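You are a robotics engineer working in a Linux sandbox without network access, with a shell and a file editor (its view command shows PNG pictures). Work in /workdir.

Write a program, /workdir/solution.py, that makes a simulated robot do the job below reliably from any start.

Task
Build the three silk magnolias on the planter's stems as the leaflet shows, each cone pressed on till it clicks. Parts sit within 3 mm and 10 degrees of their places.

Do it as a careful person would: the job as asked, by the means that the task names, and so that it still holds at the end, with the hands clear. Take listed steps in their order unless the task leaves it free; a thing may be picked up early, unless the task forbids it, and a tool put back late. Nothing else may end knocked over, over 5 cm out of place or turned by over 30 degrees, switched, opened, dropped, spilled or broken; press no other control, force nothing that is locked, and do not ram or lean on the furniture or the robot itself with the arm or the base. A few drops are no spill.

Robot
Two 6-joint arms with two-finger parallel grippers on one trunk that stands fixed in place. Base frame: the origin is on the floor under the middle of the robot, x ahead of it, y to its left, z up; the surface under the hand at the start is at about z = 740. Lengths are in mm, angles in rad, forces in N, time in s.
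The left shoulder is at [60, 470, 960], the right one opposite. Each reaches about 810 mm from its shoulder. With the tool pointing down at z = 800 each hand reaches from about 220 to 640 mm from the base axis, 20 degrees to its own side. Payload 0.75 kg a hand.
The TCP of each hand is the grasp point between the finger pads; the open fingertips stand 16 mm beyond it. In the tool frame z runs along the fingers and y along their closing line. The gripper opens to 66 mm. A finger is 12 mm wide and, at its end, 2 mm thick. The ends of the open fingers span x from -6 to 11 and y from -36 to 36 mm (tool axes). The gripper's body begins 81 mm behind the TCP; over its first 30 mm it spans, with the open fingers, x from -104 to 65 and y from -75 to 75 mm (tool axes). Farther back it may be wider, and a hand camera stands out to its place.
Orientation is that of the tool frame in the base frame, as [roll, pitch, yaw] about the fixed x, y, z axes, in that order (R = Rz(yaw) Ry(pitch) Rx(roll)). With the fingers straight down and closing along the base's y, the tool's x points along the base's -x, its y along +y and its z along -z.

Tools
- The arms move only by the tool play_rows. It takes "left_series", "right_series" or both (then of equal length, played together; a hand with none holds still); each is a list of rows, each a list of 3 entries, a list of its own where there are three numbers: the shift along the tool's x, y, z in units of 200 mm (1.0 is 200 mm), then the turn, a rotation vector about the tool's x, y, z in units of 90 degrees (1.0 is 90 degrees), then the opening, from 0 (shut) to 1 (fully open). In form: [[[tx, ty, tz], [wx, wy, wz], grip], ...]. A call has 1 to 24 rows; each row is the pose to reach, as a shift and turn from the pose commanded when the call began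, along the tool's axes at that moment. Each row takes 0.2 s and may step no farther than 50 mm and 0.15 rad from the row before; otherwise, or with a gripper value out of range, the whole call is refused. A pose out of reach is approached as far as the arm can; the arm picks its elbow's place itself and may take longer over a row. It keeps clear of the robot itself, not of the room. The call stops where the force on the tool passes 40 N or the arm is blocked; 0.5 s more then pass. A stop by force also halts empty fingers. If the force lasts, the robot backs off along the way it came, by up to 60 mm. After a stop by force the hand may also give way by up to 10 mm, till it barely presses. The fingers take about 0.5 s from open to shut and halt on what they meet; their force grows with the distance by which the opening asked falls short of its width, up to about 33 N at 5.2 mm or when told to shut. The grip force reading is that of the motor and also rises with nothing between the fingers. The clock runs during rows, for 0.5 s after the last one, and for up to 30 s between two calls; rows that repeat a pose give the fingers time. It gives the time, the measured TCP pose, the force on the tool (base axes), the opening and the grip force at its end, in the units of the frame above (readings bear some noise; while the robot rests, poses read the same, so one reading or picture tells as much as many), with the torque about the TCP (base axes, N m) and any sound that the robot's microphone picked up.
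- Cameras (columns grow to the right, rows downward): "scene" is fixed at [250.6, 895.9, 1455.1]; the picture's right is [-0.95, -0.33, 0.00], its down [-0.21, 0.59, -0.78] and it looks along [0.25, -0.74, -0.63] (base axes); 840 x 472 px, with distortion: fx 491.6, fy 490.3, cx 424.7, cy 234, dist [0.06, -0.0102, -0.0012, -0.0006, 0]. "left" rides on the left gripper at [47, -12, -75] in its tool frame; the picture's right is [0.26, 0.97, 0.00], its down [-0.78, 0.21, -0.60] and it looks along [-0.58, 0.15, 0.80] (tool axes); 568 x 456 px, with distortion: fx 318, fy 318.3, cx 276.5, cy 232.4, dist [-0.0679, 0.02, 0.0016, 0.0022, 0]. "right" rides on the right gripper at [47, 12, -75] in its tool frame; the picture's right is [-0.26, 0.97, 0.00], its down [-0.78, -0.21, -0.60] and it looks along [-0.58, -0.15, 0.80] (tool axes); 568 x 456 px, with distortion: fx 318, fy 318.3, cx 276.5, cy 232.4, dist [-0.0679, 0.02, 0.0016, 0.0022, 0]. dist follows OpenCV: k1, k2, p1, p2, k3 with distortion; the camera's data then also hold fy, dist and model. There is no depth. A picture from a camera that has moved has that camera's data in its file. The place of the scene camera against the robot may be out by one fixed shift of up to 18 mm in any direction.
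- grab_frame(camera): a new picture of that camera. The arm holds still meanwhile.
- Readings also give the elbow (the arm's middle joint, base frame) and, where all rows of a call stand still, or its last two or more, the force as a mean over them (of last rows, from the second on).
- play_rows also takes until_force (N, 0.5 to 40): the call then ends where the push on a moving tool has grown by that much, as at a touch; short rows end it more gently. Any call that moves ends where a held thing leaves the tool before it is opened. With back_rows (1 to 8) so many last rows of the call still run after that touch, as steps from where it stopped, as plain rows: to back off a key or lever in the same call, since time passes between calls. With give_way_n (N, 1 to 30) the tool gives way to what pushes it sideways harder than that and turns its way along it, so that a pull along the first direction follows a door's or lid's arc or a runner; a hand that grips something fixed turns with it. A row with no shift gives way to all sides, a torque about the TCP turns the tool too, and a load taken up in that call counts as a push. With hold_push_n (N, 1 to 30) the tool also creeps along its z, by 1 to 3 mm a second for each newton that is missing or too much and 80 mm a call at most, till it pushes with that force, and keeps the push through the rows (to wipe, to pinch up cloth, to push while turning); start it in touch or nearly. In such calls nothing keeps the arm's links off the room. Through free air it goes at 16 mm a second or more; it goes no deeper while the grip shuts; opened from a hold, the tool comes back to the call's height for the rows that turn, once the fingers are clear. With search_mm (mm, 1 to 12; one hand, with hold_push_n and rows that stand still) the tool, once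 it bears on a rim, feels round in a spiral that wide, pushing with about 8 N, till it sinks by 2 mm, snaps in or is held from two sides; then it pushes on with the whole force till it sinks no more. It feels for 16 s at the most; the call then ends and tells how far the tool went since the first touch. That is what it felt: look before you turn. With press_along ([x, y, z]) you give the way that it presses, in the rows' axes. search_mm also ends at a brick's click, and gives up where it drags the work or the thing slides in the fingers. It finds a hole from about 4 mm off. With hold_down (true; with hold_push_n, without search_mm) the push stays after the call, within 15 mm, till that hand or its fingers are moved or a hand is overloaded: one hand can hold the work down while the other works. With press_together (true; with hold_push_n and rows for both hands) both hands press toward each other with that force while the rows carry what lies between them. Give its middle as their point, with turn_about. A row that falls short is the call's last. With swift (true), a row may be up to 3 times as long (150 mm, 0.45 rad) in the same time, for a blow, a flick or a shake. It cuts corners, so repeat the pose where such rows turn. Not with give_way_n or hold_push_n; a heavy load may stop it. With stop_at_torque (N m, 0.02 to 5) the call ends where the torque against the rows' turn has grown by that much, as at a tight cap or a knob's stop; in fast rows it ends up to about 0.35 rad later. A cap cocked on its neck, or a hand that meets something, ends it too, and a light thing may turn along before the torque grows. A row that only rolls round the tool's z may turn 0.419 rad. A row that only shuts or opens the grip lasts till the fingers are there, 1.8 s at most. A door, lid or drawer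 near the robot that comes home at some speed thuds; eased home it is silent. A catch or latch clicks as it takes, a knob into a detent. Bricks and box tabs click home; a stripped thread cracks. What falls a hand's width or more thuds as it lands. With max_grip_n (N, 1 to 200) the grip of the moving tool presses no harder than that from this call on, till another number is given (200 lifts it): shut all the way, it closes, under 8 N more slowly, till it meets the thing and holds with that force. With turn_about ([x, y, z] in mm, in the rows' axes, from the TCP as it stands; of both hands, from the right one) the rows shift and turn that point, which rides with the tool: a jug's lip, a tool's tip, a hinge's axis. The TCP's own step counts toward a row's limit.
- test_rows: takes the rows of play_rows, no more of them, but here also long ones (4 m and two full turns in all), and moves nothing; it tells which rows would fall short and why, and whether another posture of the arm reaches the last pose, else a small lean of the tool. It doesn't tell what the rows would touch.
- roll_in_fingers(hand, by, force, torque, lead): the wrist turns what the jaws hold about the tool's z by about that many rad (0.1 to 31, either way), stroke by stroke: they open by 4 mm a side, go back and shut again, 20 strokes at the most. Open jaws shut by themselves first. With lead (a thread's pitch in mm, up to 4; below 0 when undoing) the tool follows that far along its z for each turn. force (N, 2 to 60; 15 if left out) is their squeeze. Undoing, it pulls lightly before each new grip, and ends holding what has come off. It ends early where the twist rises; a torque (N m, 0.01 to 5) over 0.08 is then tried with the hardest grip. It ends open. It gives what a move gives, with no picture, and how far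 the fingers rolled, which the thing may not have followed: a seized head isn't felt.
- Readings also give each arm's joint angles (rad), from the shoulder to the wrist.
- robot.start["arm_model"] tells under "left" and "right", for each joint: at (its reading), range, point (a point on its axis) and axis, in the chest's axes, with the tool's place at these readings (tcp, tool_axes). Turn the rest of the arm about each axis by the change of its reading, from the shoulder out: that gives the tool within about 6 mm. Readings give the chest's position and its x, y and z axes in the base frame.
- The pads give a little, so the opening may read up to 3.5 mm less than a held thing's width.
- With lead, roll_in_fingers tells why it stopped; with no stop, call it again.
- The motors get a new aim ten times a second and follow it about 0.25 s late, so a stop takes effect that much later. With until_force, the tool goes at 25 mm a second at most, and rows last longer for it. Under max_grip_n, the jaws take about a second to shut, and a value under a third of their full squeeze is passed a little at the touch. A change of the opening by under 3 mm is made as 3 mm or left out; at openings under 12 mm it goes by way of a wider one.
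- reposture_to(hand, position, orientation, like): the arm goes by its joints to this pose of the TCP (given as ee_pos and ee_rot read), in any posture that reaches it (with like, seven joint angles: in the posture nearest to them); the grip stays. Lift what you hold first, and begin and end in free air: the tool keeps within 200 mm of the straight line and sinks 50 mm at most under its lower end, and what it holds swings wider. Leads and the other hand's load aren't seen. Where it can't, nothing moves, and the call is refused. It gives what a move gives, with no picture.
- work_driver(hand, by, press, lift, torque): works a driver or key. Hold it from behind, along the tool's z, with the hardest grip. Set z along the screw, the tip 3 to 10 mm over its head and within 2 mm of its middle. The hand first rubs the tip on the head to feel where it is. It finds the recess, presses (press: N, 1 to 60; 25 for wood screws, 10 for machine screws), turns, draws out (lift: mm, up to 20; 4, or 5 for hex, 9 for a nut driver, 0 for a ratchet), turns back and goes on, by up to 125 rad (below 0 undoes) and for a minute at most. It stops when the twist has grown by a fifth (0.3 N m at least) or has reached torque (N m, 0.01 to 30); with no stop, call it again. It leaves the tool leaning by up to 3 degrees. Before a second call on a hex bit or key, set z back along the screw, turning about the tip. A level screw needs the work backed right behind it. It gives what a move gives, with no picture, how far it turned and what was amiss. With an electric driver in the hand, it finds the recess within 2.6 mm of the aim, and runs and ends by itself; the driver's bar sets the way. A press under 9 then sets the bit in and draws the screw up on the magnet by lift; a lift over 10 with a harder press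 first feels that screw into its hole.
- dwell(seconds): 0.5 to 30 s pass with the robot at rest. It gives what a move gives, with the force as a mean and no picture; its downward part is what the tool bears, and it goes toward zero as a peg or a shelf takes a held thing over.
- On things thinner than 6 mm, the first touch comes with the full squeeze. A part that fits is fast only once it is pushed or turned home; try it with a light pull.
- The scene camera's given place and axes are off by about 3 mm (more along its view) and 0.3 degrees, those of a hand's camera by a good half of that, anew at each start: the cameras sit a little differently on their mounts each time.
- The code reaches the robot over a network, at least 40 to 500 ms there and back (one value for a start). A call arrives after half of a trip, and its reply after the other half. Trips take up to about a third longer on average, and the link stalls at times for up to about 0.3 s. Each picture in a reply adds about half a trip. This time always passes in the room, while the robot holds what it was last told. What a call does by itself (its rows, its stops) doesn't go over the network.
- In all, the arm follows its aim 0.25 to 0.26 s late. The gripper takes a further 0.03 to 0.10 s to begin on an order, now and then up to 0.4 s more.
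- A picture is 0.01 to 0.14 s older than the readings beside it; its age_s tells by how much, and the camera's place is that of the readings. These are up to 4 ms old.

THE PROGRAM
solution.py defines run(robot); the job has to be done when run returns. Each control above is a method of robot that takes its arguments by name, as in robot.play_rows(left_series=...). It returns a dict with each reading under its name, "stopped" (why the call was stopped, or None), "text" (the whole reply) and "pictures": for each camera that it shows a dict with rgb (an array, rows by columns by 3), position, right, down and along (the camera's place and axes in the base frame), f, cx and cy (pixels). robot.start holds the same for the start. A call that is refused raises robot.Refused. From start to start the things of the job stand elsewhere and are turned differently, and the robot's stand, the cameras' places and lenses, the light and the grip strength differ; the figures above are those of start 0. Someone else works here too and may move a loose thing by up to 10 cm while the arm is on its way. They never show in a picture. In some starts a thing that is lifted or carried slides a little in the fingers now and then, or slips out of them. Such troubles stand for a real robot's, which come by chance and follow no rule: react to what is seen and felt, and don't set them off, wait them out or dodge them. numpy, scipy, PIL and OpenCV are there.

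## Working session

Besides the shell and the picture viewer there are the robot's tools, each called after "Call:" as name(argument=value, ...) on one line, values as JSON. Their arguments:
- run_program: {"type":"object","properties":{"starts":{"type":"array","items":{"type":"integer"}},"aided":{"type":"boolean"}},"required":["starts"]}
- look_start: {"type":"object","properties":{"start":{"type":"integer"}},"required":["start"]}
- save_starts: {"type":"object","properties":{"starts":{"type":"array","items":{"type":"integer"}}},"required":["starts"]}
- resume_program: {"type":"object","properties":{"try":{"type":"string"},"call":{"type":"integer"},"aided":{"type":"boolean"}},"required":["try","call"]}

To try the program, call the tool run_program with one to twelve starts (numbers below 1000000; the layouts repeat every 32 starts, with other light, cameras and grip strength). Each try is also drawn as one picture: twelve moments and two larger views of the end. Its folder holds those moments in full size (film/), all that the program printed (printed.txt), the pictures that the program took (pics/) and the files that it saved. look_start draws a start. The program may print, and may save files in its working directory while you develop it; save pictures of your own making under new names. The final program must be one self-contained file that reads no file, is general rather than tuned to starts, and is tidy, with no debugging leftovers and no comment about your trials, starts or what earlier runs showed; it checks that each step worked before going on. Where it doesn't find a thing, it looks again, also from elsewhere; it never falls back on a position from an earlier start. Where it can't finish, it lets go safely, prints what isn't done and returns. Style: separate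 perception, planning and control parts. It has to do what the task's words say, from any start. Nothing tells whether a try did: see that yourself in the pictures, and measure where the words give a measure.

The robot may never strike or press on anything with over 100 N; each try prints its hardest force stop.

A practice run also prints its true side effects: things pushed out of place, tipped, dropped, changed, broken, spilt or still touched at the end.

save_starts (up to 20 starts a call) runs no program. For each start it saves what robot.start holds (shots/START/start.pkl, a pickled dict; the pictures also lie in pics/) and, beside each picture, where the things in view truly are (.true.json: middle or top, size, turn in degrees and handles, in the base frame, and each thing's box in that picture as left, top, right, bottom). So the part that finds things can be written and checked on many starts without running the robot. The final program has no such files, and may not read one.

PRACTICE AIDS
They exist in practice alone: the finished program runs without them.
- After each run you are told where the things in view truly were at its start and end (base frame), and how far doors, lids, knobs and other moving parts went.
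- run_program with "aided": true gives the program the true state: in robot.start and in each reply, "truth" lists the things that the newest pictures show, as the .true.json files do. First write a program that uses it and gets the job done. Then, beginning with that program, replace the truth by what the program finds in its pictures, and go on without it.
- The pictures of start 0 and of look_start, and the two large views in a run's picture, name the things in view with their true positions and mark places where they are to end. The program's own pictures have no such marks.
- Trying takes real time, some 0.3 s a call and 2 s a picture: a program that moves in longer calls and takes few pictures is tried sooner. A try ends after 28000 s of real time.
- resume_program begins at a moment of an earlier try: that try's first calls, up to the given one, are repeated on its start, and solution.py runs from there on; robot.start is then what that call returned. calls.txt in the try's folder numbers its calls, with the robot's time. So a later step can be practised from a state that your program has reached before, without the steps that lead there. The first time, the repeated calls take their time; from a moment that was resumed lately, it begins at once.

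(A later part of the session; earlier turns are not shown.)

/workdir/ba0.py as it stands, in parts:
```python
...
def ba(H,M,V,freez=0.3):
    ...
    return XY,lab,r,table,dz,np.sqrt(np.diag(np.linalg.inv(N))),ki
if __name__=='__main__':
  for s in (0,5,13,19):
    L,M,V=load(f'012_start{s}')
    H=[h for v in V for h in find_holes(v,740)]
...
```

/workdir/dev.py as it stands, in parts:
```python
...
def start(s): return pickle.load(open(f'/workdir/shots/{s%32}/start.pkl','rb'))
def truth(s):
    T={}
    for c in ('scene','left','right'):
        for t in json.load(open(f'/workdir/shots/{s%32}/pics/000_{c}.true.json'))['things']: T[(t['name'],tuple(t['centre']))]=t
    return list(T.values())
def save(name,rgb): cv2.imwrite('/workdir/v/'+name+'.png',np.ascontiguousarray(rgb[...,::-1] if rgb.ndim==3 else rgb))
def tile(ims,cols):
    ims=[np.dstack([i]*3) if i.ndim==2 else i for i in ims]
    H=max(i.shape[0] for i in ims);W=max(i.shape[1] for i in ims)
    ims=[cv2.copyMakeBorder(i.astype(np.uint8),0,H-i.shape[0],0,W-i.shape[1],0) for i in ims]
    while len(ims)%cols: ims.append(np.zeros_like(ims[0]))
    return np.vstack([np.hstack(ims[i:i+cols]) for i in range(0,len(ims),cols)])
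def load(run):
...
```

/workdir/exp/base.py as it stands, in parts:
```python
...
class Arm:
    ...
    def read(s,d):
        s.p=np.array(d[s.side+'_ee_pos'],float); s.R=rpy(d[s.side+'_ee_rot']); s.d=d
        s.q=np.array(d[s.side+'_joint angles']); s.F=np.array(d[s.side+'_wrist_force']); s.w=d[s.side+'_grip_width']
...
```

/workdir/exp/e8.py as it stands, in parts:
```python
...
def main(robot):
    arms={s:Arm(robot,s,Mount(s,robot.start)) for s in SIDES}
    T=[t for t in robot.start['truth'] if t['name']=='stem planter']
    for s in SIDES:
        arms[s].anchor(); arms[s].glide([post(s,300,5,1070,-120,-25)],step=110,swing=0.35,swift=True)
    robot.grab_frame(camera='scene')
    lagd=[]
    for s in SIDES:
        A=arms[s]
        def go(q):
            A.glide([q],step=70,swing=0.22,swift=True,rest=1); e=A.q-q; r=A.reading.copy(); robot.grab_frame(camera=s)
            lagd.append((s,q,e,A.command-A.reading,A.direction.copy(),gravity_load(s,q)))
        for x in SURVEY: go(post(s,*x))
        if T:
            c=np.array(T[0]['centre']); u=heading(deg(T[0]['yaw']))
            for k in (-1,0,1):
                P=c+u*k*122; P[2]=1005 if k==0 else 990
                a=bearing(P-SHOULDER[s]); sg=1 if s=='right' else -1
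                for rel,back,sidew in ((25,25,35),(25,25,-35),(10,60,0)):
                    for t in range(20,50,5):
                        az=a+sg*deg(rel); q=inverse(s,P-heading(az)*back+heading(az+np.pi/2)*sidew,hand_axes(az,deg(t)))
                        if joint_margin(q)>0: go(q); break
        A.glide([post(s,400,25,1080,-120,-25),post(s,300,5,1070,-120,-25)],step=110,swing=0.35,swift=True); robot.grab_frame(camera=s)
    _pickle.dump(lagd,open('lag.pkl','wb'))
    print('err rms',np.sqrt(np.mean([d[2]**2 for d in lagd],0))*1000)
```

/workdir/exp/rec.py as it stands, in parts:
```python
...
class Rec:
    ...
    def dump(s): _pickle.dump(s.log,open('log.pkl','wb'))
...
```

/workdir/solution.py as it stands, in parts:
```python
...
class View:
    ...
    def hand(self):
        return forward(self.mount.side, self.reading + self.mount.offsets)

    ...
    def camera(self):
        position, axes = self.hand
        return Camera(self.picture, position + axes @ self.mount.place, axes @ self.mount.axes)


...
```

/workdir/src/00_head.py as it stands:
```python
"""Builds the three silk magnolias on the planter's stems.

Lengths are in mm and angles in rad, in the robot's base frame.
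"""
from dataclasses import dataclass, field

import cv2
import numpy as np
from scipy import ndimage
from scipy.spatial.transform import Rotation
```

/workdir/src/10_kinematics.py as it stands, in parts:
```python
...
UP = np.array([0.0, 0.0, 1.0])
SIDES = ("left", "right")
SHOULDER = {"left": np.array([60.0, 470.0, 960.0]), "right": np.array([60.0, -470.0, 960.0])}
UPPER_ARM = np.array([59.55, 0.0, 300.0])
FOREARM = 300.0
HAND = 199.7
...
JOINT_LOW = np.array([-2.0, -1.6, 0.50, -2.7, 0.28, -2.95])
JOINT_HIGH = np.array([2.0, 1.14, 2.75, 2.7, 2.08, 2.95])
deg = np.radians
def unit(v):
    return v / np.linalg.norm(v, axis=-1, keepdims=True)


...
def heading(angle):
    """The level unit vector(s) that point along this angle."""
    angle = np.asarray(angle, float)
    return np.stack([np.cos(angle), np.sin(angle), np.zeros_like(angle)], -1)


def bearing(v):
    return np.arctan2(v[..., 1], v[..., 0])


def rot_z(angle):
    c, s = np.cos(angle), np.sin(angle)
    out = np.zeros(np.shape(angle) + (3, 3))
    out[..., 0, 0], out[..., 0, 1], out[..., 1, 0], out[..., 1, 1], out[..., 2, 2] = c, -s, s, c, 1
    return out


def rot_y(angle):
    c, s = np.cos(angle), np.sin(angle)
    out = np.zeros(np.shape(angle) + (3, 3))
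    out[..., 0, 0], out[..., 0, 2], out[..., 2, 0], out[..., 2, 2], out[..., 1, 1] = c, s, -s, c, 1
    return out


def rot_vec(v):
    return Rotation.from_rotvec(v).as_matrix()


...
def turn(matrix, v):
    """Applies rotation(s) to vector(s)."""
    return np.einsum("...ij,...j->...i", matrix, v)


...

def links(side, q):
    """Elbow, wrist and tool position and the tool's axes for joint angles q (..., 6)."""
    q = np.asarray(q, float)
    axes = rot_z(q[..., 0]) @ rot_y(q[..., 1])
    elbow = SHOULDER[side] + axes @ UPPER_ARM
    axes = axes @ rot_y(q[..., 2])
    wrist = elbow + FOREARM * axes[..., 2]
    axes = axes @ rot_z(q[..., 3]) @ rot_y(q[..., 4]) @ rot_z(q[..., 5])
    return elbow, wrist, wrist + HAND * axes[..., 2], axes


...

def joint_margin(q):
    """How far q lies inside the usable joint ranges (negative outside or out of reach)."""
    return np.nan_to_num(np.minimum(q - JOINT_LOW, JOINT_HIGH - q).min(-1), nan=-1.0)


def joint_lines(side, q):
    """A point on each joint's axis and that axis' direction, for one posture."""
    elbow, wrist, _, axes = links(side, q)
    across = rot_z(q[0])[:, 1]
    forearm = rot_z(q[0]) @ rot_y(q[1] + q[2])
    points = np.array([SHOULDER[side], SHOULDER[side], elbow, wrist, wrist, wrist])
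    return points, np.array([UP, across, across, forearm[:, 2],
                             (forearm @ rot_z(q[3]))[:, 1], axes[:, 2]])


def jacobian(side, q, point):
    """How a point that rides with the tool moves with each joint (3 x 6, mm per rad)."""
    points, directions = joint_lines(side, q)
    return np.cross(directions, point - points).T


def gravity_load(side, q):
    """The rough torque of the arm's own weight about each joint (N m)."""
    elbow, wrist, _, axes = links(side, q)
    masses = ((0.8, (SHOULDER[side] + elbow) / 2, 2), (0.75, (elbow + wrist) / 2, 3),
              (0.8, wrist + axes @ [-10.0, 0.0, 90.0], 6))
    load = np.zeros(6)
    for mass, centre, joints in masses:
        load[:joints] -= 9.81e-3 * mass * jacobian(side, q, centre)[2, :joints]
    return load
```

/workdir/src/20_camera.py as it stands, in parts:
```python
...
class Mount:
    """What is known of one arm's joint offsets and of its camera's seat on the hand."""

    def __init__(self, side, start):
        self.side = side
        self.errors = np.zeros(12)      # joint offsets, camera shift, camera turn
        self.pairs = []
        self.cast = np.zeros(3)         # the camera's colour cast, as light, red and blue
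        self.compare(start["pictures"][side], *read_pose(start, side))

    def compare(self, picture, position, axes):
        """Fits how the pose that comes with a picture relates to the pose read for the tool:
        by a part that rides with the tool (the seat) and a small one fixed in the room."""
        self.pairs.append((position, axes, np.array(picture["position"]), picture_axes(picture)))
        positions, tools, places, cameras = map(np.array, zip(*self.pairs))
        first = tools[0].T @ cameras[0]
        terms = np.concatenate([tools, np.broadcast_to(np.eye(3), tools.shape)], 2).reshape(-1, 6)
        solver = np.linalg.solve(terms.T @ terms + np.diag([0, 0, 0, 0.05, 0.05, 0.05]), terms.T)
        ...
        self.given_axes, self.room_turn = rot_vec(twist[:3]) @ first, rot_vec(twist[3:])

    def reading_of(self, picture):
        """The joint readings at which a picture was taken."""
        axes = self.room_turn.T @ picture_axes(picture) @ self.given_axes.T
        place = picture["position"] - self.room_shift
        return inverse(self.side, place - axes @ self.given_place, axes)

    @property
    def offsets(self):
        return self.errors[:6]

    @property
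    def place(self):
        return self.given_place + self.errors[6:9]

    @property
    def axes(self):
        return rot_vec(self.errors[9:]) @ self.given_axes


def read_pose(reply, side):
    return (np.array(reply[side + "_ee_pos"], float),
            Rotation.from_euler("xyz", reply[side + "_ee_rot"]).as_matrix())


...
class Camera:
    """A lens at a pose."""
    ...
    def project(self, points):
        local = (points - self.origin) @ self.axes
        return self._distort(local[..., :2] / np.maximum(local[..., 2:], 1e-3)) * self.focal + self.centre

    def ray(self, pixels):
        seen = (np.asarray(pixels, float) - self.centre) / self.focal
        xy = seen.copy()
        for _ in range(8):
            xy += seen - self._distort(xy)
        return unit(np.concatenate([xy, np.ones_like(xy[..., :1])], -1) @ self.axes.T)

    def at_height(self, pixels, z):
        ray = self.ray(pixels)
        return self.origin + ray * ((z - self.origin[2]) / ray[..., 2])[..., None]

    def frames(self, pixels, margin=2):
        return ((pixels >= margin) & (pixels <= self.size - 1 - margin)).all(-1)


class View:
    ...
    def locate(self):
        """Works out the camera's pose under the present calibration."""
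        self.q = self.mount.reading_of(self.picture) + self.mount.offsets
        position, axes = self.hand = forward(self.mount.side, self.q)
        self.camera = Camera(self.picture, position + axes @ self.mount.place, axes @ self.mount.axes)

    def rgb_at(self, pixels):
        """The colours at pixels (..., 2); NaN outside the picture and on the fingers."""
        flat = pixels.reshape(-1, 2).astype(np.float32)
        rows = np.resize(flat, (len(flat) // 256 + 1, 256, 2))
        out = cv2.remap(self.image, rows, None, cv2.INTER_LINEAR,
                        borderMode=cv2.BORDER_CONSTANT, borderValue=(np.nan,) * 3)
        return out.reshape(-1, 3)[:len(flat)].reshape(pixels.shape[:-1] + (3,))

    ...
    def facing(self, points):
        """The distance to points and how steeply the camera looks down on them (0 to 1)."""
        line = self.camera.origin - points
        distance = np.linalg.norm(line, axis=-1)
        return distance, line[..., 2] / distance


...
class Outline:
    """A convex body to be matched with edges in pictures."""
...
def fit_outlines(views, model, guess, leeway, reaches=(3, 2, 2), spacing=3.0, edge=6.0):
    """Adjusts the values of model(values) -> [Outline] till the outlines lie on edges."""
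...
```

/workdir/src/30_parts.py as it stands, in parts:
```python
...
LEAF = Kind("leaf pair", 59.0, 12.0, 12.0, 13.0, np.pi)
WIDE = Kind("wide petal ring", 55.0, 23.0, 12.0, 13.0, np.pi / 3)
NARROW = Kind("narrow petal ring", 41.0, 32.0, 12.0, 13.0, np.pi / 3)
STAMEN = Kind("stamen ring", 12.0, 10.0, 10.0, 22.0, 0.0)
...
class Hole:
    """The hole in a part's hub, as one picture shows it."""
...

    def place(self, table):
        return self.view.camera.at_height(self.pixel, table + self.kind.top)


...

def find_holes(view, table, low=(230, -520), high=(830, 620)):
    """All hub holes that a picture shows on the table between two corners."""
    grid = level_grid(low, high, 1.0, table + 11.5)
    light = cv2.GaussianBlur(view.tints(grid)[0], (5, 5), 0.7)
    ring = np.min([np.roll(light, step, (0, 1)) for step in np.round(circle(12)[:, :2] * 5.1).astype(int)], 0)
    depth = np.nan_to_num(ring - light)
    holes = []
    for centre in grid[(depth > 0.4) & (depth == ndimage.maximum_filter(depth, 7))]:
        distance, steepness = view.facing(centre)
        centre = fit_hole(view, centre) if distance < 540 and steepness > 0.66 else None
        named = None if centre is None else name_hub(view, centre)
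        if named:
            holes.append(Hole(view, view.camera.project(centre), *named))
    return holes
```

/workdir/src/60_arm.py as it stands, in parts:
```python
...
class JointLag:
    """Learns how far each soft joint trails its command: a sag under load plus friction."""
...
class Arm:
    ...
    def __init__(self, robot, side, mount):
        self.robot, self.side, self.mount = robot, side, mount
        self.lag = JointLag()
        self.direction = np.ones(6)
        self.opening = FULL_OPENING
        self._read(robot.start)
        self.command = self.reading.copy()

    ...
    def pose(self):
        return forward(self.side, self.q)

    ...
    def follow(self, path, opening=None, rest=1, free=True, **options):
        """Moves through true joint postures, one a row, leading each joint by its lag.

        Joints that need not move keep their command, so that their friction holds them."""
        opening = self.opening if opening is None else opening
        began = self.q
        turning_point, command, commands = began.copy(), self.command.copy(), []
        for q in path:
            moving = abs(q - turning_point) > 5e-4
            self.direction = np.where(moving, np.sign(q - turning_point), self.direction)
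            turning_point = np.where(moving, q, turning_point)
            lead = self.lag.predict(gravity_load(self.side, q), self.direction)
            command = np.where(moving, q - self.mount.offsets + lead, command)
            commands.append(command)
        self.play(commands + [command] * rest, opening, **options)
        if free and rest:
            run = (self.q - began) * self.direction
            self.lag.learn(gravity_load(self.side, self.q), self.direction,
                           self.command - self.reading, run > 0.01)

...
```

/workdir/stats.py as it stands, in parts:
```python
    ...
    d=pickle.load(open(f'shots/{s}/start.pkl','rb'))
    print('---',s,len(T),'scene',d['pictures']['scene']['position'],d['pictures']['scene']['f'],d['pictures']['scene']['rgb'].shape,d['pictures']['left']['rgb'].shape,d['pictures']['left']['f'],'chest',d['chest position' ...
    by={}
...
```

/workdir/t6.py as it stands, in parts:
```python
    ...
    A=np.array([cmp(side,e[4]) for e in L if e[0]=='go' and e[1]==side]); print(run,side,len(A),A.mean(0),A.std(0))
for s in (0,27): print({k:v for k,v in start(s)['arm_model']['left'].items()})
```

```bash
cd /workdir && cat > t.py <<'E'
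exec(open('ba0.py').read().split("if __name__")[0])
from scipy.optimize import least_squares
D={}
for s in (0,5,13,19):
    L,M,V=load(f'012_start{s}')
    H=[h for v in V for h in find_holes(v,740)]
    XY,lab,r,table,dz,sd,ki=ba(H,M,V,2)
    T=[t for t in truth(s) if 'ring' in t['name'] or 'leaf ' in t['name']]
    TP=np.array([min(T,key=lambda t:np.linalg.norm(p-t['centre'][:2]))['centre'][:2] for p in XY])
    ok=(np.linalg.norm(TP-XY,axis=1)<20)[lab]&(np.linalg.norm(r,axis=1)<2)
    sides=np.array([SIDES.index(h.view.mount.side) for h in H]); Q=np.array([h.view.mount.reading_of(h.view.picture) for h in H])
    rays=np.array([h.view.camera.ray(h.pixel)@h.view.camera.axes for h in H]); seen=rays[:,:2]/rays[:,2:]*318
    D[s]=dict(sides=sides[ok],Q=Q[ok],seen=seen[ok],lab=lab[ok],ki=ki[ok],TP=TP,XY=XY,gp=[M[a].given_place for a in SIDES],ga=[M[a].given_axes for a in SIDES],E=[M[a].errors for a in SIDES])
    print(s,L[0][2]['chest position'],L[0][2]['chest axes'],L[0][2]['arm_model']['left']['point'][:2],L[0][2]['arm_model']['right']['point'][:2])
pickle.dump(D,open('ba.pkl','wb'))
E
time python3 t.py
cat > t2.py <<'E'
exec(open('dev.py').read())
from scipy.optimize import least_squares
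D=pickle.load(open('ba.pkl','rb'))
PRIOR=np.array([25e-3,10e-3,15e-3,50e-3,50e-3,50e-3,2,2,2,3e-3,3e-3,3e-3])
def fk(side,q,x):
    # x: base shift3, base tilt2, upper len, fore len, sag2, sag3, focal
    axes=rot_vec([x[3],x[4],0])@rot_z(q[:,0])@rot_y(q[:,1])
    el=SHOULDER[side]+x[:3]+axes@(UPPER_ARM+[0,0,x[5]]); axes=axes@rot_y(q[:,2]); w=el+(FOREARM+x[6])*axes[...,2]
    axes=axes@rot_z(q[:,3])@rot_y(q[:,4])@rot_z(q[:,5]); return w+HAND*axes[...,2],axes
def test(s,XP,lm):
    d=D[s]; n=len(d['TP']); G=np.array([gravity_load(SIDES[i],q) for i,q in zip(d['sides'],d['Q'])])
    def res(p,full=True):
        out=np.zeros((len(d['Q']),2)); XY=d['TP']+p[50:].reshape(-1,2)*lm
        P=np.c_[XY[d['lab']],740+np.array([12,12,12,10.])[d['ki']]+p[46:50][d['ki']]]
        for i,side in enumerate(SIDES):
            m=d['sides']==i; e=p[23*i:23*i+12]*PRIOR; x=p[23*i+12:23*i+23]*XP
            q=d['Q'][m]+e[:6]; q[:,1]+=x[7]*G[m,1]; q[:,2]+=x[8]*G[m,2]; q[:,3:5]+=x[10]*G[m,3:5]
            pos,ax=fk(side,q,x)
            l=(np.einsum('nji,nj->ni',ax,P[m]-pos)-d['gp'][i]-e[6:9])@(rot_vec(e[9:])@d['ga'][i]); out[m]=l[:,:2]/l[:,2:]*318*(1+x[9])
        r=(out-d['seen']).ravel()
        return np.r_[r/0.15,p] if full else r
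    f=least_squares(res,np.zeros(50+2*n),method='lm'); p=f.x
    print(s,'cost %.0f rms %.3f'%(f.cost*2,res(p,False).std()),'dz',p[46:50],'lm rms %.2f'%(p[50:].std()*lm))
    for i in range(2): print('    ',p[23*i:23*i+12]*PRIOR*np.r_[[1e3]*6,1,1,1,[1e3]*3],p[23*i+12:23*i+23]*XP*np.r_[1,1,1,1e3,1e3,1,1,1e3,1e3,1e3,1e3])
for s in D:
    test(s,np.zeros(11),10); test(s,np.r_[4,4,4,[0]*8],.3); test(s,np.r_[4,4,4,5e-3,5e-3,2,2,2e-3,2e-3,5e-3,5e-3],.3)
E
time python3 t2.py
```

```text
0 [-0.1, -0.0, 959.9] [[1.0, 0.0, 0.0], [0.0, 1.0, 0.0], [0.0, 0.0, 1.0]] [[60.0, 470.0, -48.1], [60.0, 470.0, 0.0]] [[60.0, -470.0, -48.0], [60.0, -470.0, 0.0]]
5 [0.1, -0.0, 959.8] [[1.0, 0.0, 0.0], [0.0, 1.0, 0.0], [0.0, 0.0, 1.0]] [[60.0, 470.0, -48.0], [60.0, 470.0, 0.0]] [[60.0, -470.0, -48.1], [60.0, -470.0, 0.0]]
13 [-0.1, -0.2, 960.0] [[1.0, 0.0, 0.0], [0.0, 1.0, 0.0], [0.0, 0.0, 1.0]] [[60.0, 470.0, -48.0], [60.0, 470.0, 0.0]] [[60.0, -470.0, -48.1], [60.0, -470.0, 0.0]]
19 [-0.1, 0.2, 960.0] [[1.0, 0.0, 0.0], [0.0, 1.0, 0.0], [0.0, 0.0, 1.0]] [[60.0, 470.0, -48.0], [60.0, 470.0, 0.0]] [[60.0, -470.0, -48.1], [60.0, -470.0, 0.0]]
0 cost 372 rms 0.174 dz [1.56 2.28 0.53 1.29] lm rms 2.50
     [  9.23   3.57 -13.16  -8.39  44.48 -26.17   1.43  -0.09  -2.48   0.93   2.47  -0.13] [0. 0. 0. 0. 0. 0. 0. 0. 0. 0. 0.]
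     [  7.29  -2.39  -1.93  -1.54 -10.98 -27.05  -1.69   0.65   1.12   2.32   2.2   -0.21] [0. 0. 0. 0. 0. 0. 0. 0. 0. 0. 0.]
0 cost 504 rms 0.173 dz [ 0.2   0.84 -0.77 -0.06] lm rms 0.66
     [  3.26   2.51 -12.96  -8.41  45.08 -26.2    1.43  -0.12  -2.59   0.75   2.44  -0.12] [ 3.97 -0.98 -2.13  0.    0.    0.    0.    0.    0.    0.    0.  ]
     [  0.82  -1.87  -2.08  -1.63 -10.76 -27.    -1.7    0.77   1.07   2.71   2.19  -0.23] [-1.89 -0.41 -1.26  0.    0.    0.    0.    0.    0.    0.    0.  ]
0 cost 324 rms 0.124 dz [ 0.06  0.09 -0.1   0.08] lm rms 0.62
     [  3.51  -0.05 -12.11  -8.18  44.72 -24.98   1.94   0.37  -3.69   2.26   2.76  -0.18] [ 6.19 -0.72 -0.66 -2.85  9.12 -0.42 -0.75 -0.08 -0.06  3.35  0.19]
     [  0.61  -2.95  -1.84  -1.89 -10.59 -27.33  -1.14   0.66   0.76   2.39   1.23  -0.2 ] [-2.55 -0.72 -1.48  1.93 -1.75  0.29  1.06  0.37  0.35  0.73 -0.73]
5 cost 495 rms 0.199 dz [3.8  2.41 2.48 3.34] lm rms 3.62
     [-14.86  -2.96  -7.97  13.69 -19.    58.05   0.63  -0.18  -0.09  -1.64   0.1    0.21] [0. 0. 0. 0. 0. 0. 0. 0. 0. 0. 0.]
     [-20.99  -4.23  -8.44  32.    37.45 -14.84  -2.46   0.18  -0.76   1.68  -2.6   -0.14] [0. 0. 0. 0. 0. 0. 0. 0. 0. 0. 0.]
5 cost 549 rms 0.194 dz [ 1.13 -0.81 -0.29  0.36] lm rms 0.59
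     [ -2.71  -5.03  -7.55  13.66 -18.58  58.21   0.64  -0.09  -0.24  -1.48   0.18   0.2 ] [-7.98 -2.06 -3.99  0.    0.    0.    0.    0.    0.    0.    0.  ]
     [ -9.01  -3.08  -8.72  31.76  37.18 -14.97  -2.53   0.09  -0.74   1.44  -2.45  -0.13] [ 3.3  -1.93 -2.21  0.    0.    0.    0.    0.    0.    0.    0.  ]
5 cost 341 rms 0.139 dz [ 0.07  0.01 -0.15  0.04] lm rms 0.58
     [ -2.85  -1.57 -12.2   13.94 -19.02  58.73   1.08   0.14   0.01  -0.65  -0.46   0.17] [-6.53 -1.68  0.59 -1.04  7.57 -0.18  0.03 -0.2   1.07  1.79  0.99]
     [ -8.47   1.51  -4.21  31.87  36.81 -15.42  -1.87  -0.29  -1.42   0.19  -2.85  -0.08] [ 5.03 -3.02 -0.21  2.9   7.16  0.46 -0.7  -0.19 -1.95  2.05  0.45]
13 cost 313 rms 0.162 dz [0.88 1.06 0.63 0.95] lm rms 2.63
     [ 0.76 -1.16 -2.09  8.63 30.06 25.43  0.13 -1.55 -0.89  1.27  3.16  0.25] [0. 0. 0. 0. 0. 0. 0. 0. 0. 0. 0.]
     [  9.57   3.09  -8.36 -17.57  15.53 -10.12  -1.56  -1.53  -1.74  -2.59   0.27   0.08] [0. 0. 0. 0. 0. 0. 0. 0. 0. 0. 0.]
13 cost 400 rms 0.148 dz [-0.07  0.2  -0.05 -0.02] lm rms 0.73
     [-1.98 -0.34 -2.62  8.69 30.93 25.28  0.05 -1.75 -0.95  0.62  3.19  0.28] [ 4.4  -0.86 -1.18  0.    0.    0.    0.    0.    0.    0.    0.  ]
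     [  5.55   6.49  -9.21 -17.95  16.56  -9.64  -2.17  -1.15  -2.18  -1.45   1.69   0.03] [1.53 1.13 0.16 0.   0.   0.   0.   0.   0.   0.   0.  ]
13 cost 358 rms 0.137 dz [ 0.18 -0.09  0.14 -0.03] lm rms 0.71
     [-2.26 -4.26  0.93  9.12 30.57 25.19  0.55 -1.88 -1.55  0.75  3.19  0.28] [ 5.03 -0.8  -1.22 -1.69  1.11 -0.37  0.08  0.25 -0.37  3.19  1.22]
     [  5.43  -0.66  -9.28 -18.31  16.89  -9.68  -1.28  -0.94  -2.76  -1.24   0.45   0.03] [ 0.82  1.4  -1.79  0.91 -2.86 -0.26  0.95  0.52  1.01  2.72 -0.65]
19 cost 1239 rms 0.342 dz [1.36 0.13 1.7  0.82] lm rms 2.01
     [ 31.56  -0.01  -2.1  -70.13  -2.93  -7.82   0.61  -1.76   0.41  -3.04   3.58   0.14] [0. 0. 0. 0. 0. 0. 0. 0. 0. 0. 0.]
     [  3.06   1.78 -10.1   15.39 -21.64 -22.67   0.27   0.52  -4.52   0.31   2.11  -0.13] [0. 0. 0. 0. 0. 0. 0. 0. 0. 0. 0.]
19 cost 766 rms 0.243 dz [ 0.42 -0.05  0.25 -0.49] lm rms 0.69
     [ 22.41   0.32  -1.55 -71.    -5.79  -8.21   0.64  -1.37   1.18  -1.77   3.57   0.1 ] [-0.78  2.62  0.82  0.    0.    0.    0.    0.    0.    0.    0.  ]
     [ -4.31  -2.61  -9.99  16.26 -22.96 -23.62   1.39  -0.18  -3.92  -1.87  -0.32  -0.03] [-8.84 -1.57 -2.84  0.    0.    0.    0.    0.    0.    0.    0.  ]
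19 cost 393 rms 0.158 dz [ 0.28  0.15  0.04 -0.28] lm rms 0.62
     [ 22.06   0.56   1.91 -70.78  -6.99  -8.8    0.54  -1.2    0.69  -1.27   3.83   0.08] [-1.17  2.7  -1.25 -3.34 -7.74 -0.33 -0.15  0.43 -0.27 -0.04  0.59]
     [ -3.88  -4.9  -11.82  14.99 -22.11 -22.9    2.24   0.35  -5.16  -1.36  -1.04  -0.06] [-7.35 -0.75 -1.74  0.61  5.78 -0.62  0.23  0.12  0.63  3.76 -0.89]
real	0m27.982s
user	0m24.862s
sys	0m4.325s

real	0m3.625s
user	0m3.758s
sys	0m0.044s
```

```bash
cd /workdir && sed -i '/^for s in D:/,$d' t2.py && cat >> t2.py <<'E'
for s in D:
    test(s,np.r_[4,4,4,5e-3,5e-3,0,0,0,0,0,0],10); test(s,np.r_[4,4,4,5e-3,5e-3,0,0,0,0,5e-3,0],10); test(s,np.r_[4,4,4,5e-3,5e-3,2,2,2e-3,2e-3,5e-3,5e-3],10)
E
python3 t2.py | grep cost; python3 - <<'E'
import pickle
d=pickle.load(open('/workdir/shots/5/start.pkl','rb'))
for c in d['pictures']: print({k:v for k,v in d['pictures'][c].items() if k!='rgb'})
E
```

```text
0 cost 194 rms 0.125 dz [ 0.09  0.06 -0.08  0.03] lm rms 1.31
0 cost 191 rms 0.123 dz [ 0.1   0.04 -0.09  0.03] lm rms 1.31
0 cost 184 rms 0.120 dz [ 0.06  0.04 -0.08  0.06] lm rms 1.40
5 cost 262 rms 0.148 dz [ 0.16 -0.1  -0.08  0.09] lm rms 1.55
5 cost 256 rms 0.146 dz [ 0.15 -0.11 -0.07  0.1 ] lm rms 1.55
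5 cost 226 rms 0.137 dz [ 0.15 -0.16 -0.04  0.05] lm rms 1.61
13 cost 231 rms 0.139 dz [ 0.13 -0.1   0.1  -0.06] lm rms 1.24
13 cost 228 rms 0.138 dz [ 0.11 -0.09  0.09 -0.03] lm rms 1.25
13 cost 216 rms 0.134 dz [ 0.23 -0.18  0.13 -0.04] lm rms 1.24
19 cost 289 rms 0.161 dz [ 0.3   0.03  0.07 -0.3 ] lm rms 1.46
19 cost 282 rms 0.158 dz [ 0.28  0.03  0.04 -0.24] lm rms 1.46
19 cost 271 rms 0.155 dz [ 0.36 -0.02  0.09 -0.27] lm rms 1.36
{'position': array([ 146.5,  147.5, 1819.2]), 'right': array([-0.6226, -0.7825,  0.    ]), 'down': array([-0.746 ,  0.5936, -0.3018]), 'along': array([ 0.2362, -0.1879, -0.9534]), 'f': 510.1, 'cx': 424.7, 'cy': 234.0, 'fy': 508.7, 'dist': array([ 0.06  , -0.0102, -0.0012, -0.0006,  0.    ]), 'model': 'radial', 'age_s': 0.105}
{'position': array([ 333.1, -158. , 1051.9]), 'right': array([ 0.2521,  0.9676, -0.0147]), 'down': array([ 0.7823, -0.1948,  0.5916]), 'along': array([ 0.5695, -0.1607, -0.806 ]), 'f': 318.0, 'cx': 276.5, 'cy': 232.4, 'fy': 318.3, 'dist': array([-0.0679,  0.02  ,  0.0016,  0.0022,  0.    ]), 'model': 'radial', 'age_s': 0.084}
{'position': array([ 279. ,  121.8, 1101.4]), 'right': array([-0.2517,  0.9678,  0.0131]), 'down': array([0.7814, 0.1952, 0.5926]), 'along': array([ 0.5709,  0.1593, -0.8054]), 'f': 318.0, 'cx': 276.5, 'cy': 232.4, 'fy': 318.3, 'dist': array([-0.0679,  0.02  ,  0.0016,  0.0022,  0.    ]), 'model': 'radial', 'age_s': 0.091}
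```

```bash
cd /workdir && python3 - <<'E'
s=open('src/10_kinematics.py').read()
i=s.index('def links(side, q):')
s=s[:i]+'''def joint_margin(q):
    """How far q lies inside the usable joint ranges (negative outside or out of reach)."""
    return np.nan_to_num(np.minimum(q - JOINT_LOW, JOINT_HIGH - q).min(-1), nan=-1.0)


class Chain:
    """The links of an arm whose shoulder has the given place and axes."""

    def __init__(self, shoulder, frame=np.eye(3)):
        self.shoulder, self.frame = shoulder, frame

    def links(self, q):
        """Elbow, wrist and tool position and the tool's axes for joint angles q (..., 6)."""
        q = np.asarray(q, float)
        axes = self.frame @ rot_z(q[..., 0]) @ rot_y(q[..., 1])
        elbow = self.shoulder + axes @ UPPER_ARM
        axes = axes @ rot_y(q[..., 2])
        wrist = elbow + FOREARM * axes[..., 2]
        axes = axes @ rot_z(q[..., 3]) @ rot_y(q[..., 4]) @ rot_z(q[..., 5])
        return elbow, wrist, wrist + HAND * axes[..., 2], axes

    def forward(self, q):
        return self.links(q)[2:]

    def inverse(self, position, axes):
        """Joint angles (elbow up, wrist bent down) for tool pose(s); NaN where out of reach."""
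        wrist = (position - HAND * axes[..., 2] - self.shoulder) @ self.frame
        upper = np.linalg.norm(UPPER_ARM)
        lean = np.arctan2(UPPER_ARM[0], UPPER_ARM[2])
        cosine = ((wrist ** 2).sum(-1) - upper ** 2 - FOREARM ** 2) / (2 * upper * FOREARM)
        bend = np.arccos(np.where(abs(cosine) <= 1, cosine, np.nan))
        waist = bearing(wrist)
        shoulder = (np.arctan2(np.hypot(wrist[..., 0], wrist[..., 1]), wrist[..., 2]) - lean
                    - np.arctan2(FOREARM * np.sin(bend), upper + FOREARM * np.cos(bend)))
        elbow = bend + lean
        rest = np.swapaxes(self.frame @ rot_z(waist) @ rot_y(shoulder + elbow), -1, -2) @ axes
        return np.stack([waist, shoulder, elbow, np.arctan2(rest[..., 1, 2], rest[..., 0, 2]),
                         np.arccos(np.clip(rest[..., 2, 2], -1, 1)),
                         np.arctan2(rest[..., 2, 1], -rest[..., 2, 0])], -1)

    def jacobian(self, q, point):
        """How a point that rides with the tool moves with each joint (3 x 6, mm per rad)."""
        elbow, wrist, _, axes = self.links(q)
        waist = self.frame @ rot_z(q[0])
        forearm = waist @ rot_y(q[1] + q[2])
        pivots = np.array([self.shoulder, self.shoulder, elbow, wrist, wrist, wrist])
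        hinges = np.array([waist[:, 2], waist[:, 1], waist[:, 1], forearm[:, 2],
                           (forearm @ rot_z(q[3]))[:, 1], axes[:, 2]])
        return np.cross(hinges, point - pivots).T

    def gravity_load(self, q):
        """The rough torque of the arm's own weight about each joint (N m)."""
        elbow, wrist, _, axes = self.links(q)
        masses = ((0.8, (self.shoulder + elbow) / 2, 2), (0.75, (elbow + wrist) / 2, 3),
                  (0.8, wrist + axes @ [-10.0, 0.0, 90.0], 6))
        load = np.zeros(6)
        for mass, centre, joints in masses:
            load[:joints] -= 9.81e-3 * mass * self.jacobian(q, centre)[2, :joints]
        return load
'''
s=s.replace('SIDES = ("left", "right")','TABLE = 740.0\nSIDES = ("left", "right")')
open('src/10_kinematics.py','w').write(s)

s=open('src/20_camera.py').read()
s=s.replace('''    """What is known of one arm's joint offsets and of its camera's seat on the hand."""

    def __init__(self, side, start):
        self.side = side
        self.errors = np.zeros(12)      # joint offsets, camera shift, camera turn
        self.pairs = []
        self.cast = np.zeros(3)         # the camera's colour cast, as light, red and blue
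        self.compare(start["pictures"][side], *read_pose(start, side))
''','''    """What is known of how an arm and its camera differ from what the readings say."""

    # How large the errors may be: joint offsets, camera shift and turn, shoulder shift and lean.
    LEEWAY = np.array([0.02, 0.008, 0.012, 0.04, 0.04, 0.04, 2, 2, 2.5, 0.003, 0.003, 0.002,
                       4, 3, 3, 0.005, 0.006])

    def __init__(self, side, start):
        self.side = side
        self.nominal = Chain(SHOULDER[side])
        self.pairs = []
        self.cast = np.zeros(3)         # the camera's colour cast, as light, red and blue
        self.errors = np.zeros(len(self.LEEWAY))
        self.compare(start["pictures"][side], *read_pose(start, side))
''')
s=s.replace("return inverse(self.side, place - axes @ self.given_place, axes)","return self.nominal.inverse(place - axes @ self.given_place, axes)")
s=s.replace('''        return rot_vec(self.errors[9:]) @ self.given_axes
''','''        return rot_vec(self.errors[9:12]) @ self.given_axes

    @property
    def chain(self):
        return Chain(SHOULDER[self.side] + self.errors[12:15], rot_vec([*self.errors[15:], 0.0]))

    def camera_pose(self, readings):
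        position, axes = self.chain.forward(readings + self.offsets)
        return position + axes @ self.place, axes @ self.axes
''')
s=s.replace('''        self.q = self.mount.reading_of(self.picture) + self.mount.offsets
        position, axes = self.hand = forward(self.mount.side, self.q)
        self.camera = Camera(self.picture, position + axes @ self.mount.place, axes @ self.mount.axes)
''','''        self.reading = self.mount.reading_of(self.picture)
        self.hand = self.mount.chain.forward(self.reading + self.mount.offsets)
        self.camera = Camera(self.picture, *self.mount.camera_pose(self.reading))
''')
open('src/20_camera.py','w').write(s)

s=open('src/60_arm.py').read()
s=s.replace("return forward(self.side, self.q)","return self.mount.chain.forward(self.q)")
s=s.replace("inverse(self.side, ","self.chain.inverse(").replace("forward(self.side, ","self.chain.forward(").replace("gravity_load(self.side, ","self.chain.gravity_load(")
s=s.replace("        self.lag = JointLag()\n","        self.chain = mount.nominal\n        self.lag = JointLag()\n")
open('src/60_arm.py','w').write(s)

s=open('src/30_parts.py').read()
s=s.replace('''    def place(self, table):
        return self.view.camera.at_height(self.pixel, table + self.kind.top)
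''','''    @property
    def place(self):
        return self.view.camera.at_height(self.pixel, TABLE + self.kind.top)
''').replace("def find_holes(view, table, low","def find_holes(view, low").replace("table + 11.5","TABLE + 11.5")
open('src/30_parts.py','w').write(s)
E
cat > src/35_calibrate.py <<'E'


# =============================================================================
# Perception: calibrating the arms on the holes that they see
# =============================================================================

def adjust(mounts, groups, tolerance=0.5):
    """Fits the arms' errors so that all sightings in a group meet in one point over the table."""
    holes = [hole for group in groups for hole in group]
    index = np.repeat(np.arange(len(groups)), [len(group) for group in groups])
    points = np.array([np.mean([hole.place for hole in group], axis=0) for group in groups])
    readings = np.array([hole.view.reading for hole in holes])
    rays = np.array([hole.view.camera.ray(hole.pixel) @ hole.view.camera.axes for hole in holes])
    owned = [np.array([hole.view.mount is mount for hole in holes]) for mount in mounts]
    size = len(Mount.LEEWAY)
    leeway = np.r_[np.tile(Mount.LEEWAY, len(mounts)), np.full(2 * len(groups), 100.0)]

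    def misses(shift=0.0):
        local = np.zeros((len(holes), 3))
        for mount, own in zip(mounts, owned):
            origins, axes = mount.camera_pose(readings[own])
            local[own] = turn(np.swapaxes(axes, 1, 2), points[index[own]] + shift - origins)
        return 318 * (local[:, :2] / local[:, 2:] - rays[:, :2] / rays[:, 2:])

    for _ in range(3):
        miss = misses()
        slopes = np.zeros((len(holes), 2, len(leeway)))
        for k in range(size * len(mounts)):
            errors = mounts[k // size].errors
            errors[k % size] += 1e-3 * leeway[k]
            slopes[:, :, k] = (misses() - miss) * 1e3
            errors[k % size] -= 1e-3 * leeway[k]
        for k in range(2):
            columns = size * len(mounts) + 2 * index + k
            slopes[np.arange(len(holes)), :, columns] = (misses(0.1 * np.eye(3)[k]) - miss) * 1e3
        weights = 12 / tolerance / (1 + (miss ** 2).sum(1) / tolerance ** 2)
        values = np.r_[np.ravel([mount.errors for mount in mounts]), np.zeros(2 * len(groups))] / leeway
        slopes, weights = slopes.reshape(-1, len(leeway)), np.repeat(weights, 2)
        step = -leeway * np.linalg.solve((slopes.T * weights) @ slopes + np.eye(len(leeway)),
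                                         (slopes.T * weights) @ miss.ravel() + values)
        for k, mount in enumerate(mounts):
            mount.errors += step[k * size:(k + 1) * size]
        points[:, :2] += step[size * len(mounts):].reshape(-1, 2)
    return np.linalg.norm(misses(), axis=1)


def group_holes(holes, gate):
    """Sorts sightings into groups that seem to show the same part."""
    sorts = {sort: 1000.0 * k for k, sort in enumerate({(h.kind, h.pink) for h in holes})}
    keys = [[*hole.place[:2], sorts[hole.kind, hole.pink]] for hole in holes]
    labels = fclusterdata(keys, gate, "distance", method="average")
    return [[hole for hole, own in zip(holes, labels) if own == label] for label in np.unique(labels)]
E
sed -i 's/^from scipy.spatial.transform/from scipy.cluster.hierarchy import fclusterdata\nfrom scipy.spatial.transform/' src/00_head.py
cat >> dev.py <<'E'
import os
def calibrated(run,redo=False):
    f=f'/workdir/cache/{run}.pkl'; os.makedirs('/workdir/cache',exist_ok=True)
    L,M,V=load(run)
    if os.path.exists(f) and not redo:
        E,hs=pickle.load(open(f,'rb'))
        for s in SIDES: M[s].errors=E[s]
        for v in V: v.locate()
        K={k.name:k for k in (LEAF,WIDE,NARROW,STAMEN)}; H=[Hole(V[i],p,K[k],pk) for i,p,k,pk in hs]
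        return L,M,V,group_holes(H,6)
    H=[h for v in V for h in find_holes(v)]
    for gate,tol in ((45,12),(35,6),(25,3),(12,1.5),(8,0.7),(6,0.4)):
        G=group_holes(H,gate); r=adjust([M[s] for s in SIDES],G,tol)
        for v in V: v.locate()
    print(run,'resid',np.percentile(r,[50,90,99]))
    pickle.dump(({s:M[s].errors for s in SIDES},[(V.index(h.view),h.pixel,h.kind.name,h.pink) for h in H]),open(f,'wb'))
    return L,M,V,G
def align(G,s):
    """rigid 2D transform truth->map"""
    T=[t for t in truth(s) if 'ring' in t['name'] or 'leaf ' in t['name']]
    P=np.array([np.mean([h.place[:2] for h in g],0) for g in G if len(g)>2]); TP=np.array([min(T,key=lambda t:np.linalg.norm(p-t['centre'][:2]))['centre'][:2] for p in P])
    ok=np.linalg.norm(P-TP,axis=1)<20; P,TP=P[ok],TP[ok]
    a,b=TP-TP.mean(0),P-P.mean(0); ang=np.arctan2((a[:,0]*b[:,1]-a[:,1]*b[:,0]).sum(),(a*b).sum()); R=rot_z(ang)[:2,:2]
    f=lambda p:(np.array(p)[...,:2]-TP.mean(0))@R.T+P.mean(0)
    return f,ang,(f(TP)-P).std()
E
cat > t.py <<'E'
exec(open('dev.py').read())
for s in (0,5,13,19):
    t=time.time(); L,M,V,G=calibrated(f'012_start{s}',True)
    f,ang,sd=align(G,s); print(ang,sd,[len(g) for g in G],time.time()-t)
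E
python3 t.py
```

```text
012_start0 resid [0.14 0.28 0.39]
0.0064853571383887655 0.7684640432735191 [10, 14, 5, 14, 10, 14, 17, 14, 6, 11, 1, 1, 1, 8, 8] 5.496476173400879
012_start5 resid [0.15 0.32 0.59]
-0.009131876400455846 0.668089796293839 [10, 7, 9, 13, 13, 18, 16, 12, 3, 13, 1, 1, 5, 8] 6.316802024841309
012_start13 resid [0.16 0.32 0.39]
0.0029203877918216477 0.7946543639941636 [11, 7, 4, 14, 12, 8, 18, 17, 6, 8, 14, 10] 6.072453022003174
012_start19 resid [0.16 0.38 0.58]
0.003851393892888853 0.8084295085442079 [5, 6, 10, 14, 8, 20, 15, 11, 11, 13, 2, 4, 1] 7.386041879653931
```

```bash
cd /workdir && cat > t.py <<'E'
exec(open('dev.py').read())
s=5
L,M,V,G=calibrated(f'012_start{s}')
f,ang,sd=align(G,s); T=[t for t in truth(s) if t['name']=='stem planter'][0]; print(T)
c=np.r_[f(T['centre'][:2]),0]; u=heading(deg(T['yaw'])+ang); w=np.cross(UP,u)
ims=[]
for i,v in enumerate(V):
    P=c+UP*900; px=v.camera.project(P); d,st=v.facing(P)
    if v.camera.frames(px,20) and d<330: 
        im=v.picture['rgb'].copy(); cv2.putText(im,str(i),(5,15),0,.6,(255,255,0)); ims.append(im)
print(len(ims)); save('a',tile(ims[:9],3))
E
python3 t.py
```

```text
{'name': 'stem planter', 'centre': [520.0, 71.0, 847.0], 'size': [280.0, 85.0, 214.0], 'yaw': -1.0, 'tilt': 0, 'foot_top_z': [740.0, 954.0], 'box': [497, 5, 578, 291]}
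15
```

View /workdir/v/a.png

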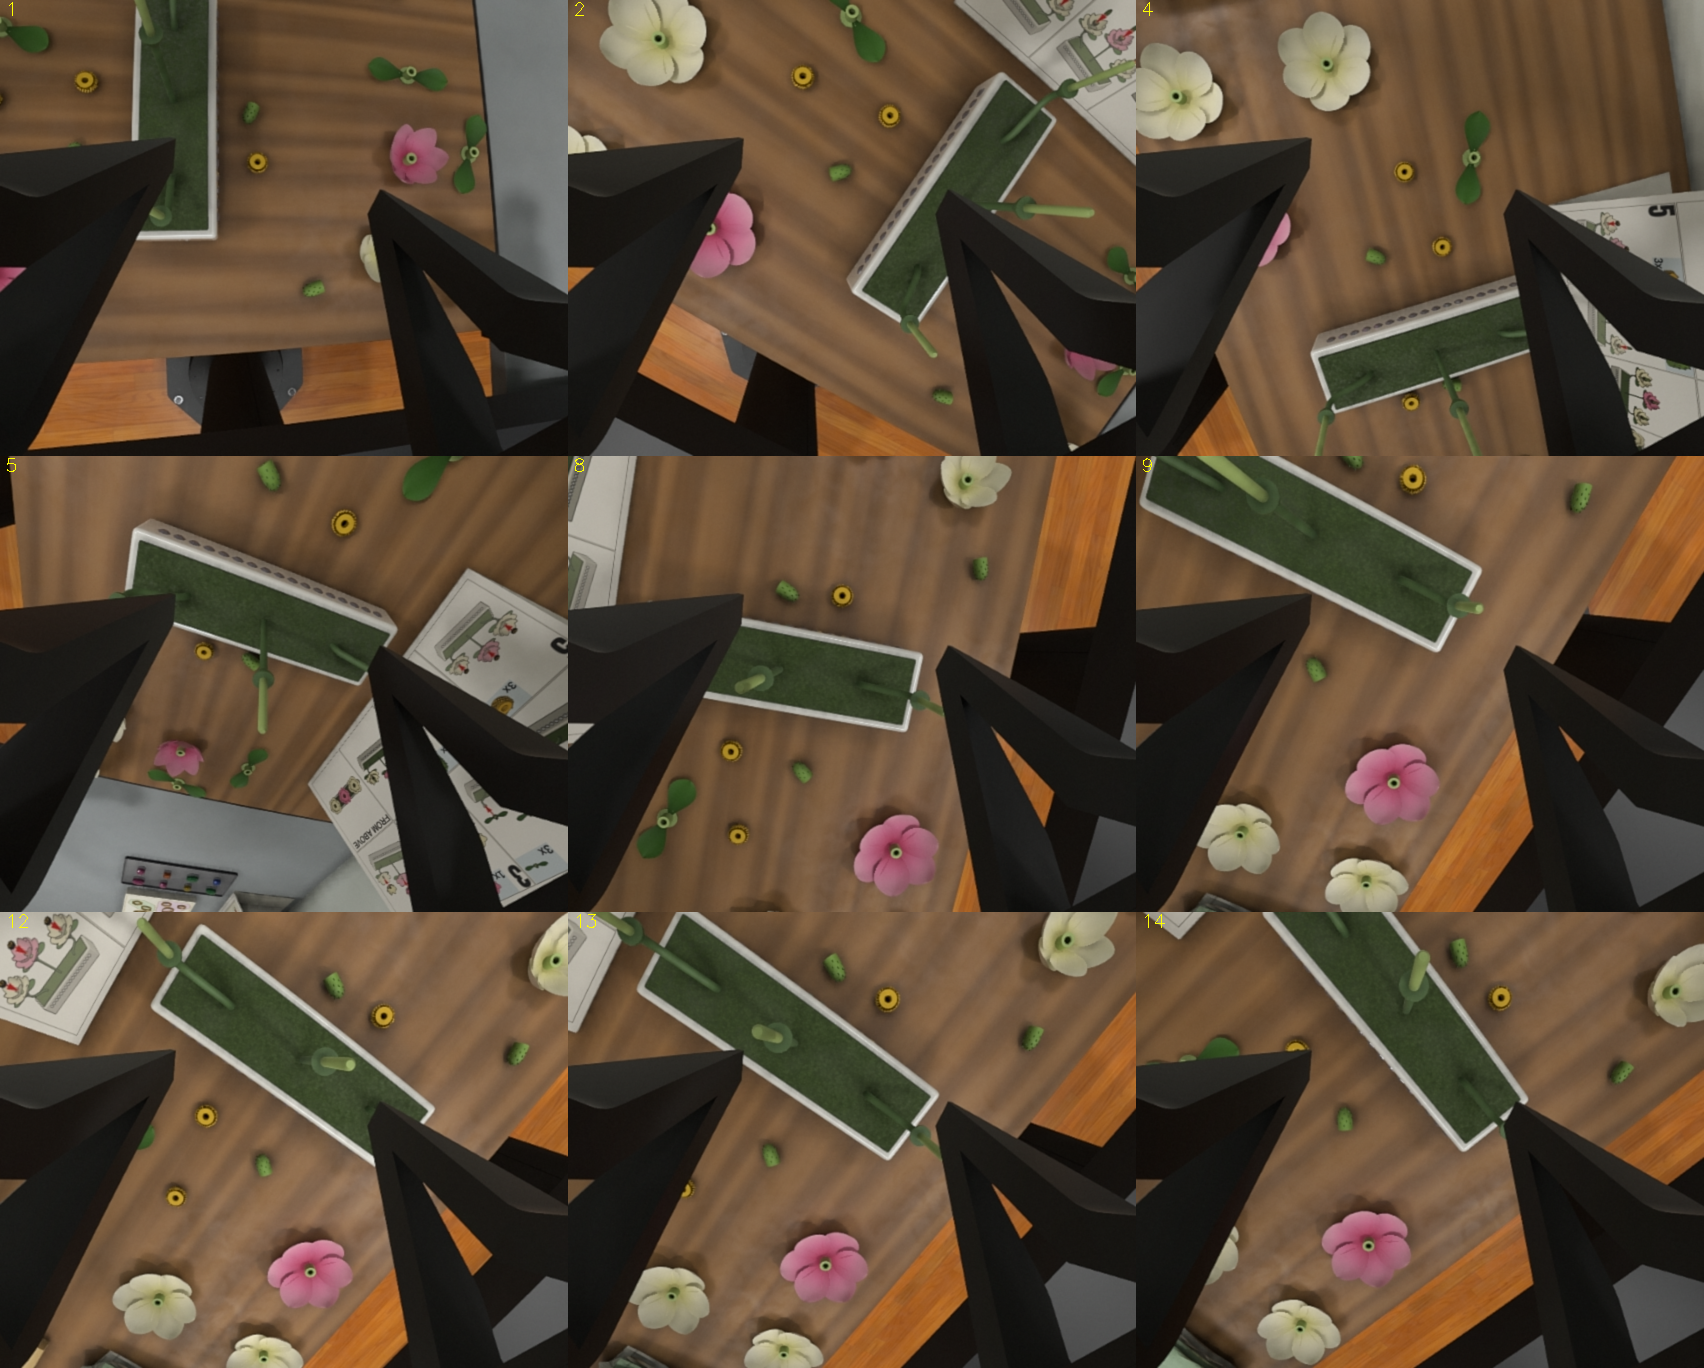

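```bash
cd /workdir && cat > t.py <<'E'
exec(open('dev.py').read())
DATA={s:calibrated(f'012_start{s}') for s in (0,5,13,19)}
def slab(v):  # x,y,yaw,L,W,z
    u=heading(v[2]); w=np.cross(UP,u); c=np.r_[v[:2],v[5]]
    return [Outline(np.array([c+a*u*v[3]+b*w*v[4] for a in (-1,1) for b in (-1,1)]),(-.5,0,-.5))]
ims=[]
for s,(L,M,V,G) in DATA.items():
    f,ang,sd=align(G,s); T=[t for t in truth(s) if t['name']=='stem planter'][0]
    c=f(T['centre'][:2]); yaw=deg(T['yaw'])+ang
    W=[v for v in V if v.facing(np.r_[c,800])[1]>0.7]
    fit=fit_outlines(W,slab,[*c,yaw,135,36,805],[3,3,.03,8,5,15],reaches=(10,8,6,4,3,2,2))
    print(s,fit.values-[*c,yaw,0,0,0],fit.spread,fit.share,fit.tried)
    c=np.r_[fit.values[:2],0]; u=heading(fit.values[2]); w=np.cross(UP,u)
    a,z=np.meshgrid(np.arange(-150,150,.33),np.arange(970,780,-.33))
    P=c+a[...,None]*u+z[...,None]*UP
    S=[]
    for v in V:
        d=P-v.camera.origin; k=abs(unit(d)@w); im=v.rgb_at(v.camera.project(P)); im[k<0.25]=np.nan; im[np.linalg.norm(d,axis=-1)>330]=np.nan; S.append(im)
    ims.append(np.nan_to_num(np.nanmedian(S,0))*1.4)
save('a',tile([np.clip(i,0,255) for i in ims],2))
E
python3 t.py 2>&1 | grep -v Warn
```

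```text
  ims.append(np.nan_to_num(np.nanmedian(S,0))*1.4)
0 [  0.15  -0.5   -0.01 131.73  34.31 796.13] [0.04 0.06 0.   0.07 0.03 0.12] 0.8455205811138015 2065
5 [  0.14  -0.52   0.01 131.98  34.38 795.92] [0.06 0.02 0.   0.07 0.03 0.08] 0.8792669780812074 2783
13 [ -0.03  -0.11   0.01 131.83  34.25 796.28] [0.03 0.05 0.   0.06 0.03 0.11] 0.8649492583918813 2562
19 [  0.26  -0.55   0.   132.07  34.4  796.76] [0.03 0.05 0.   0.06 0.03 0.12] 0.9004314636574843 3013
```

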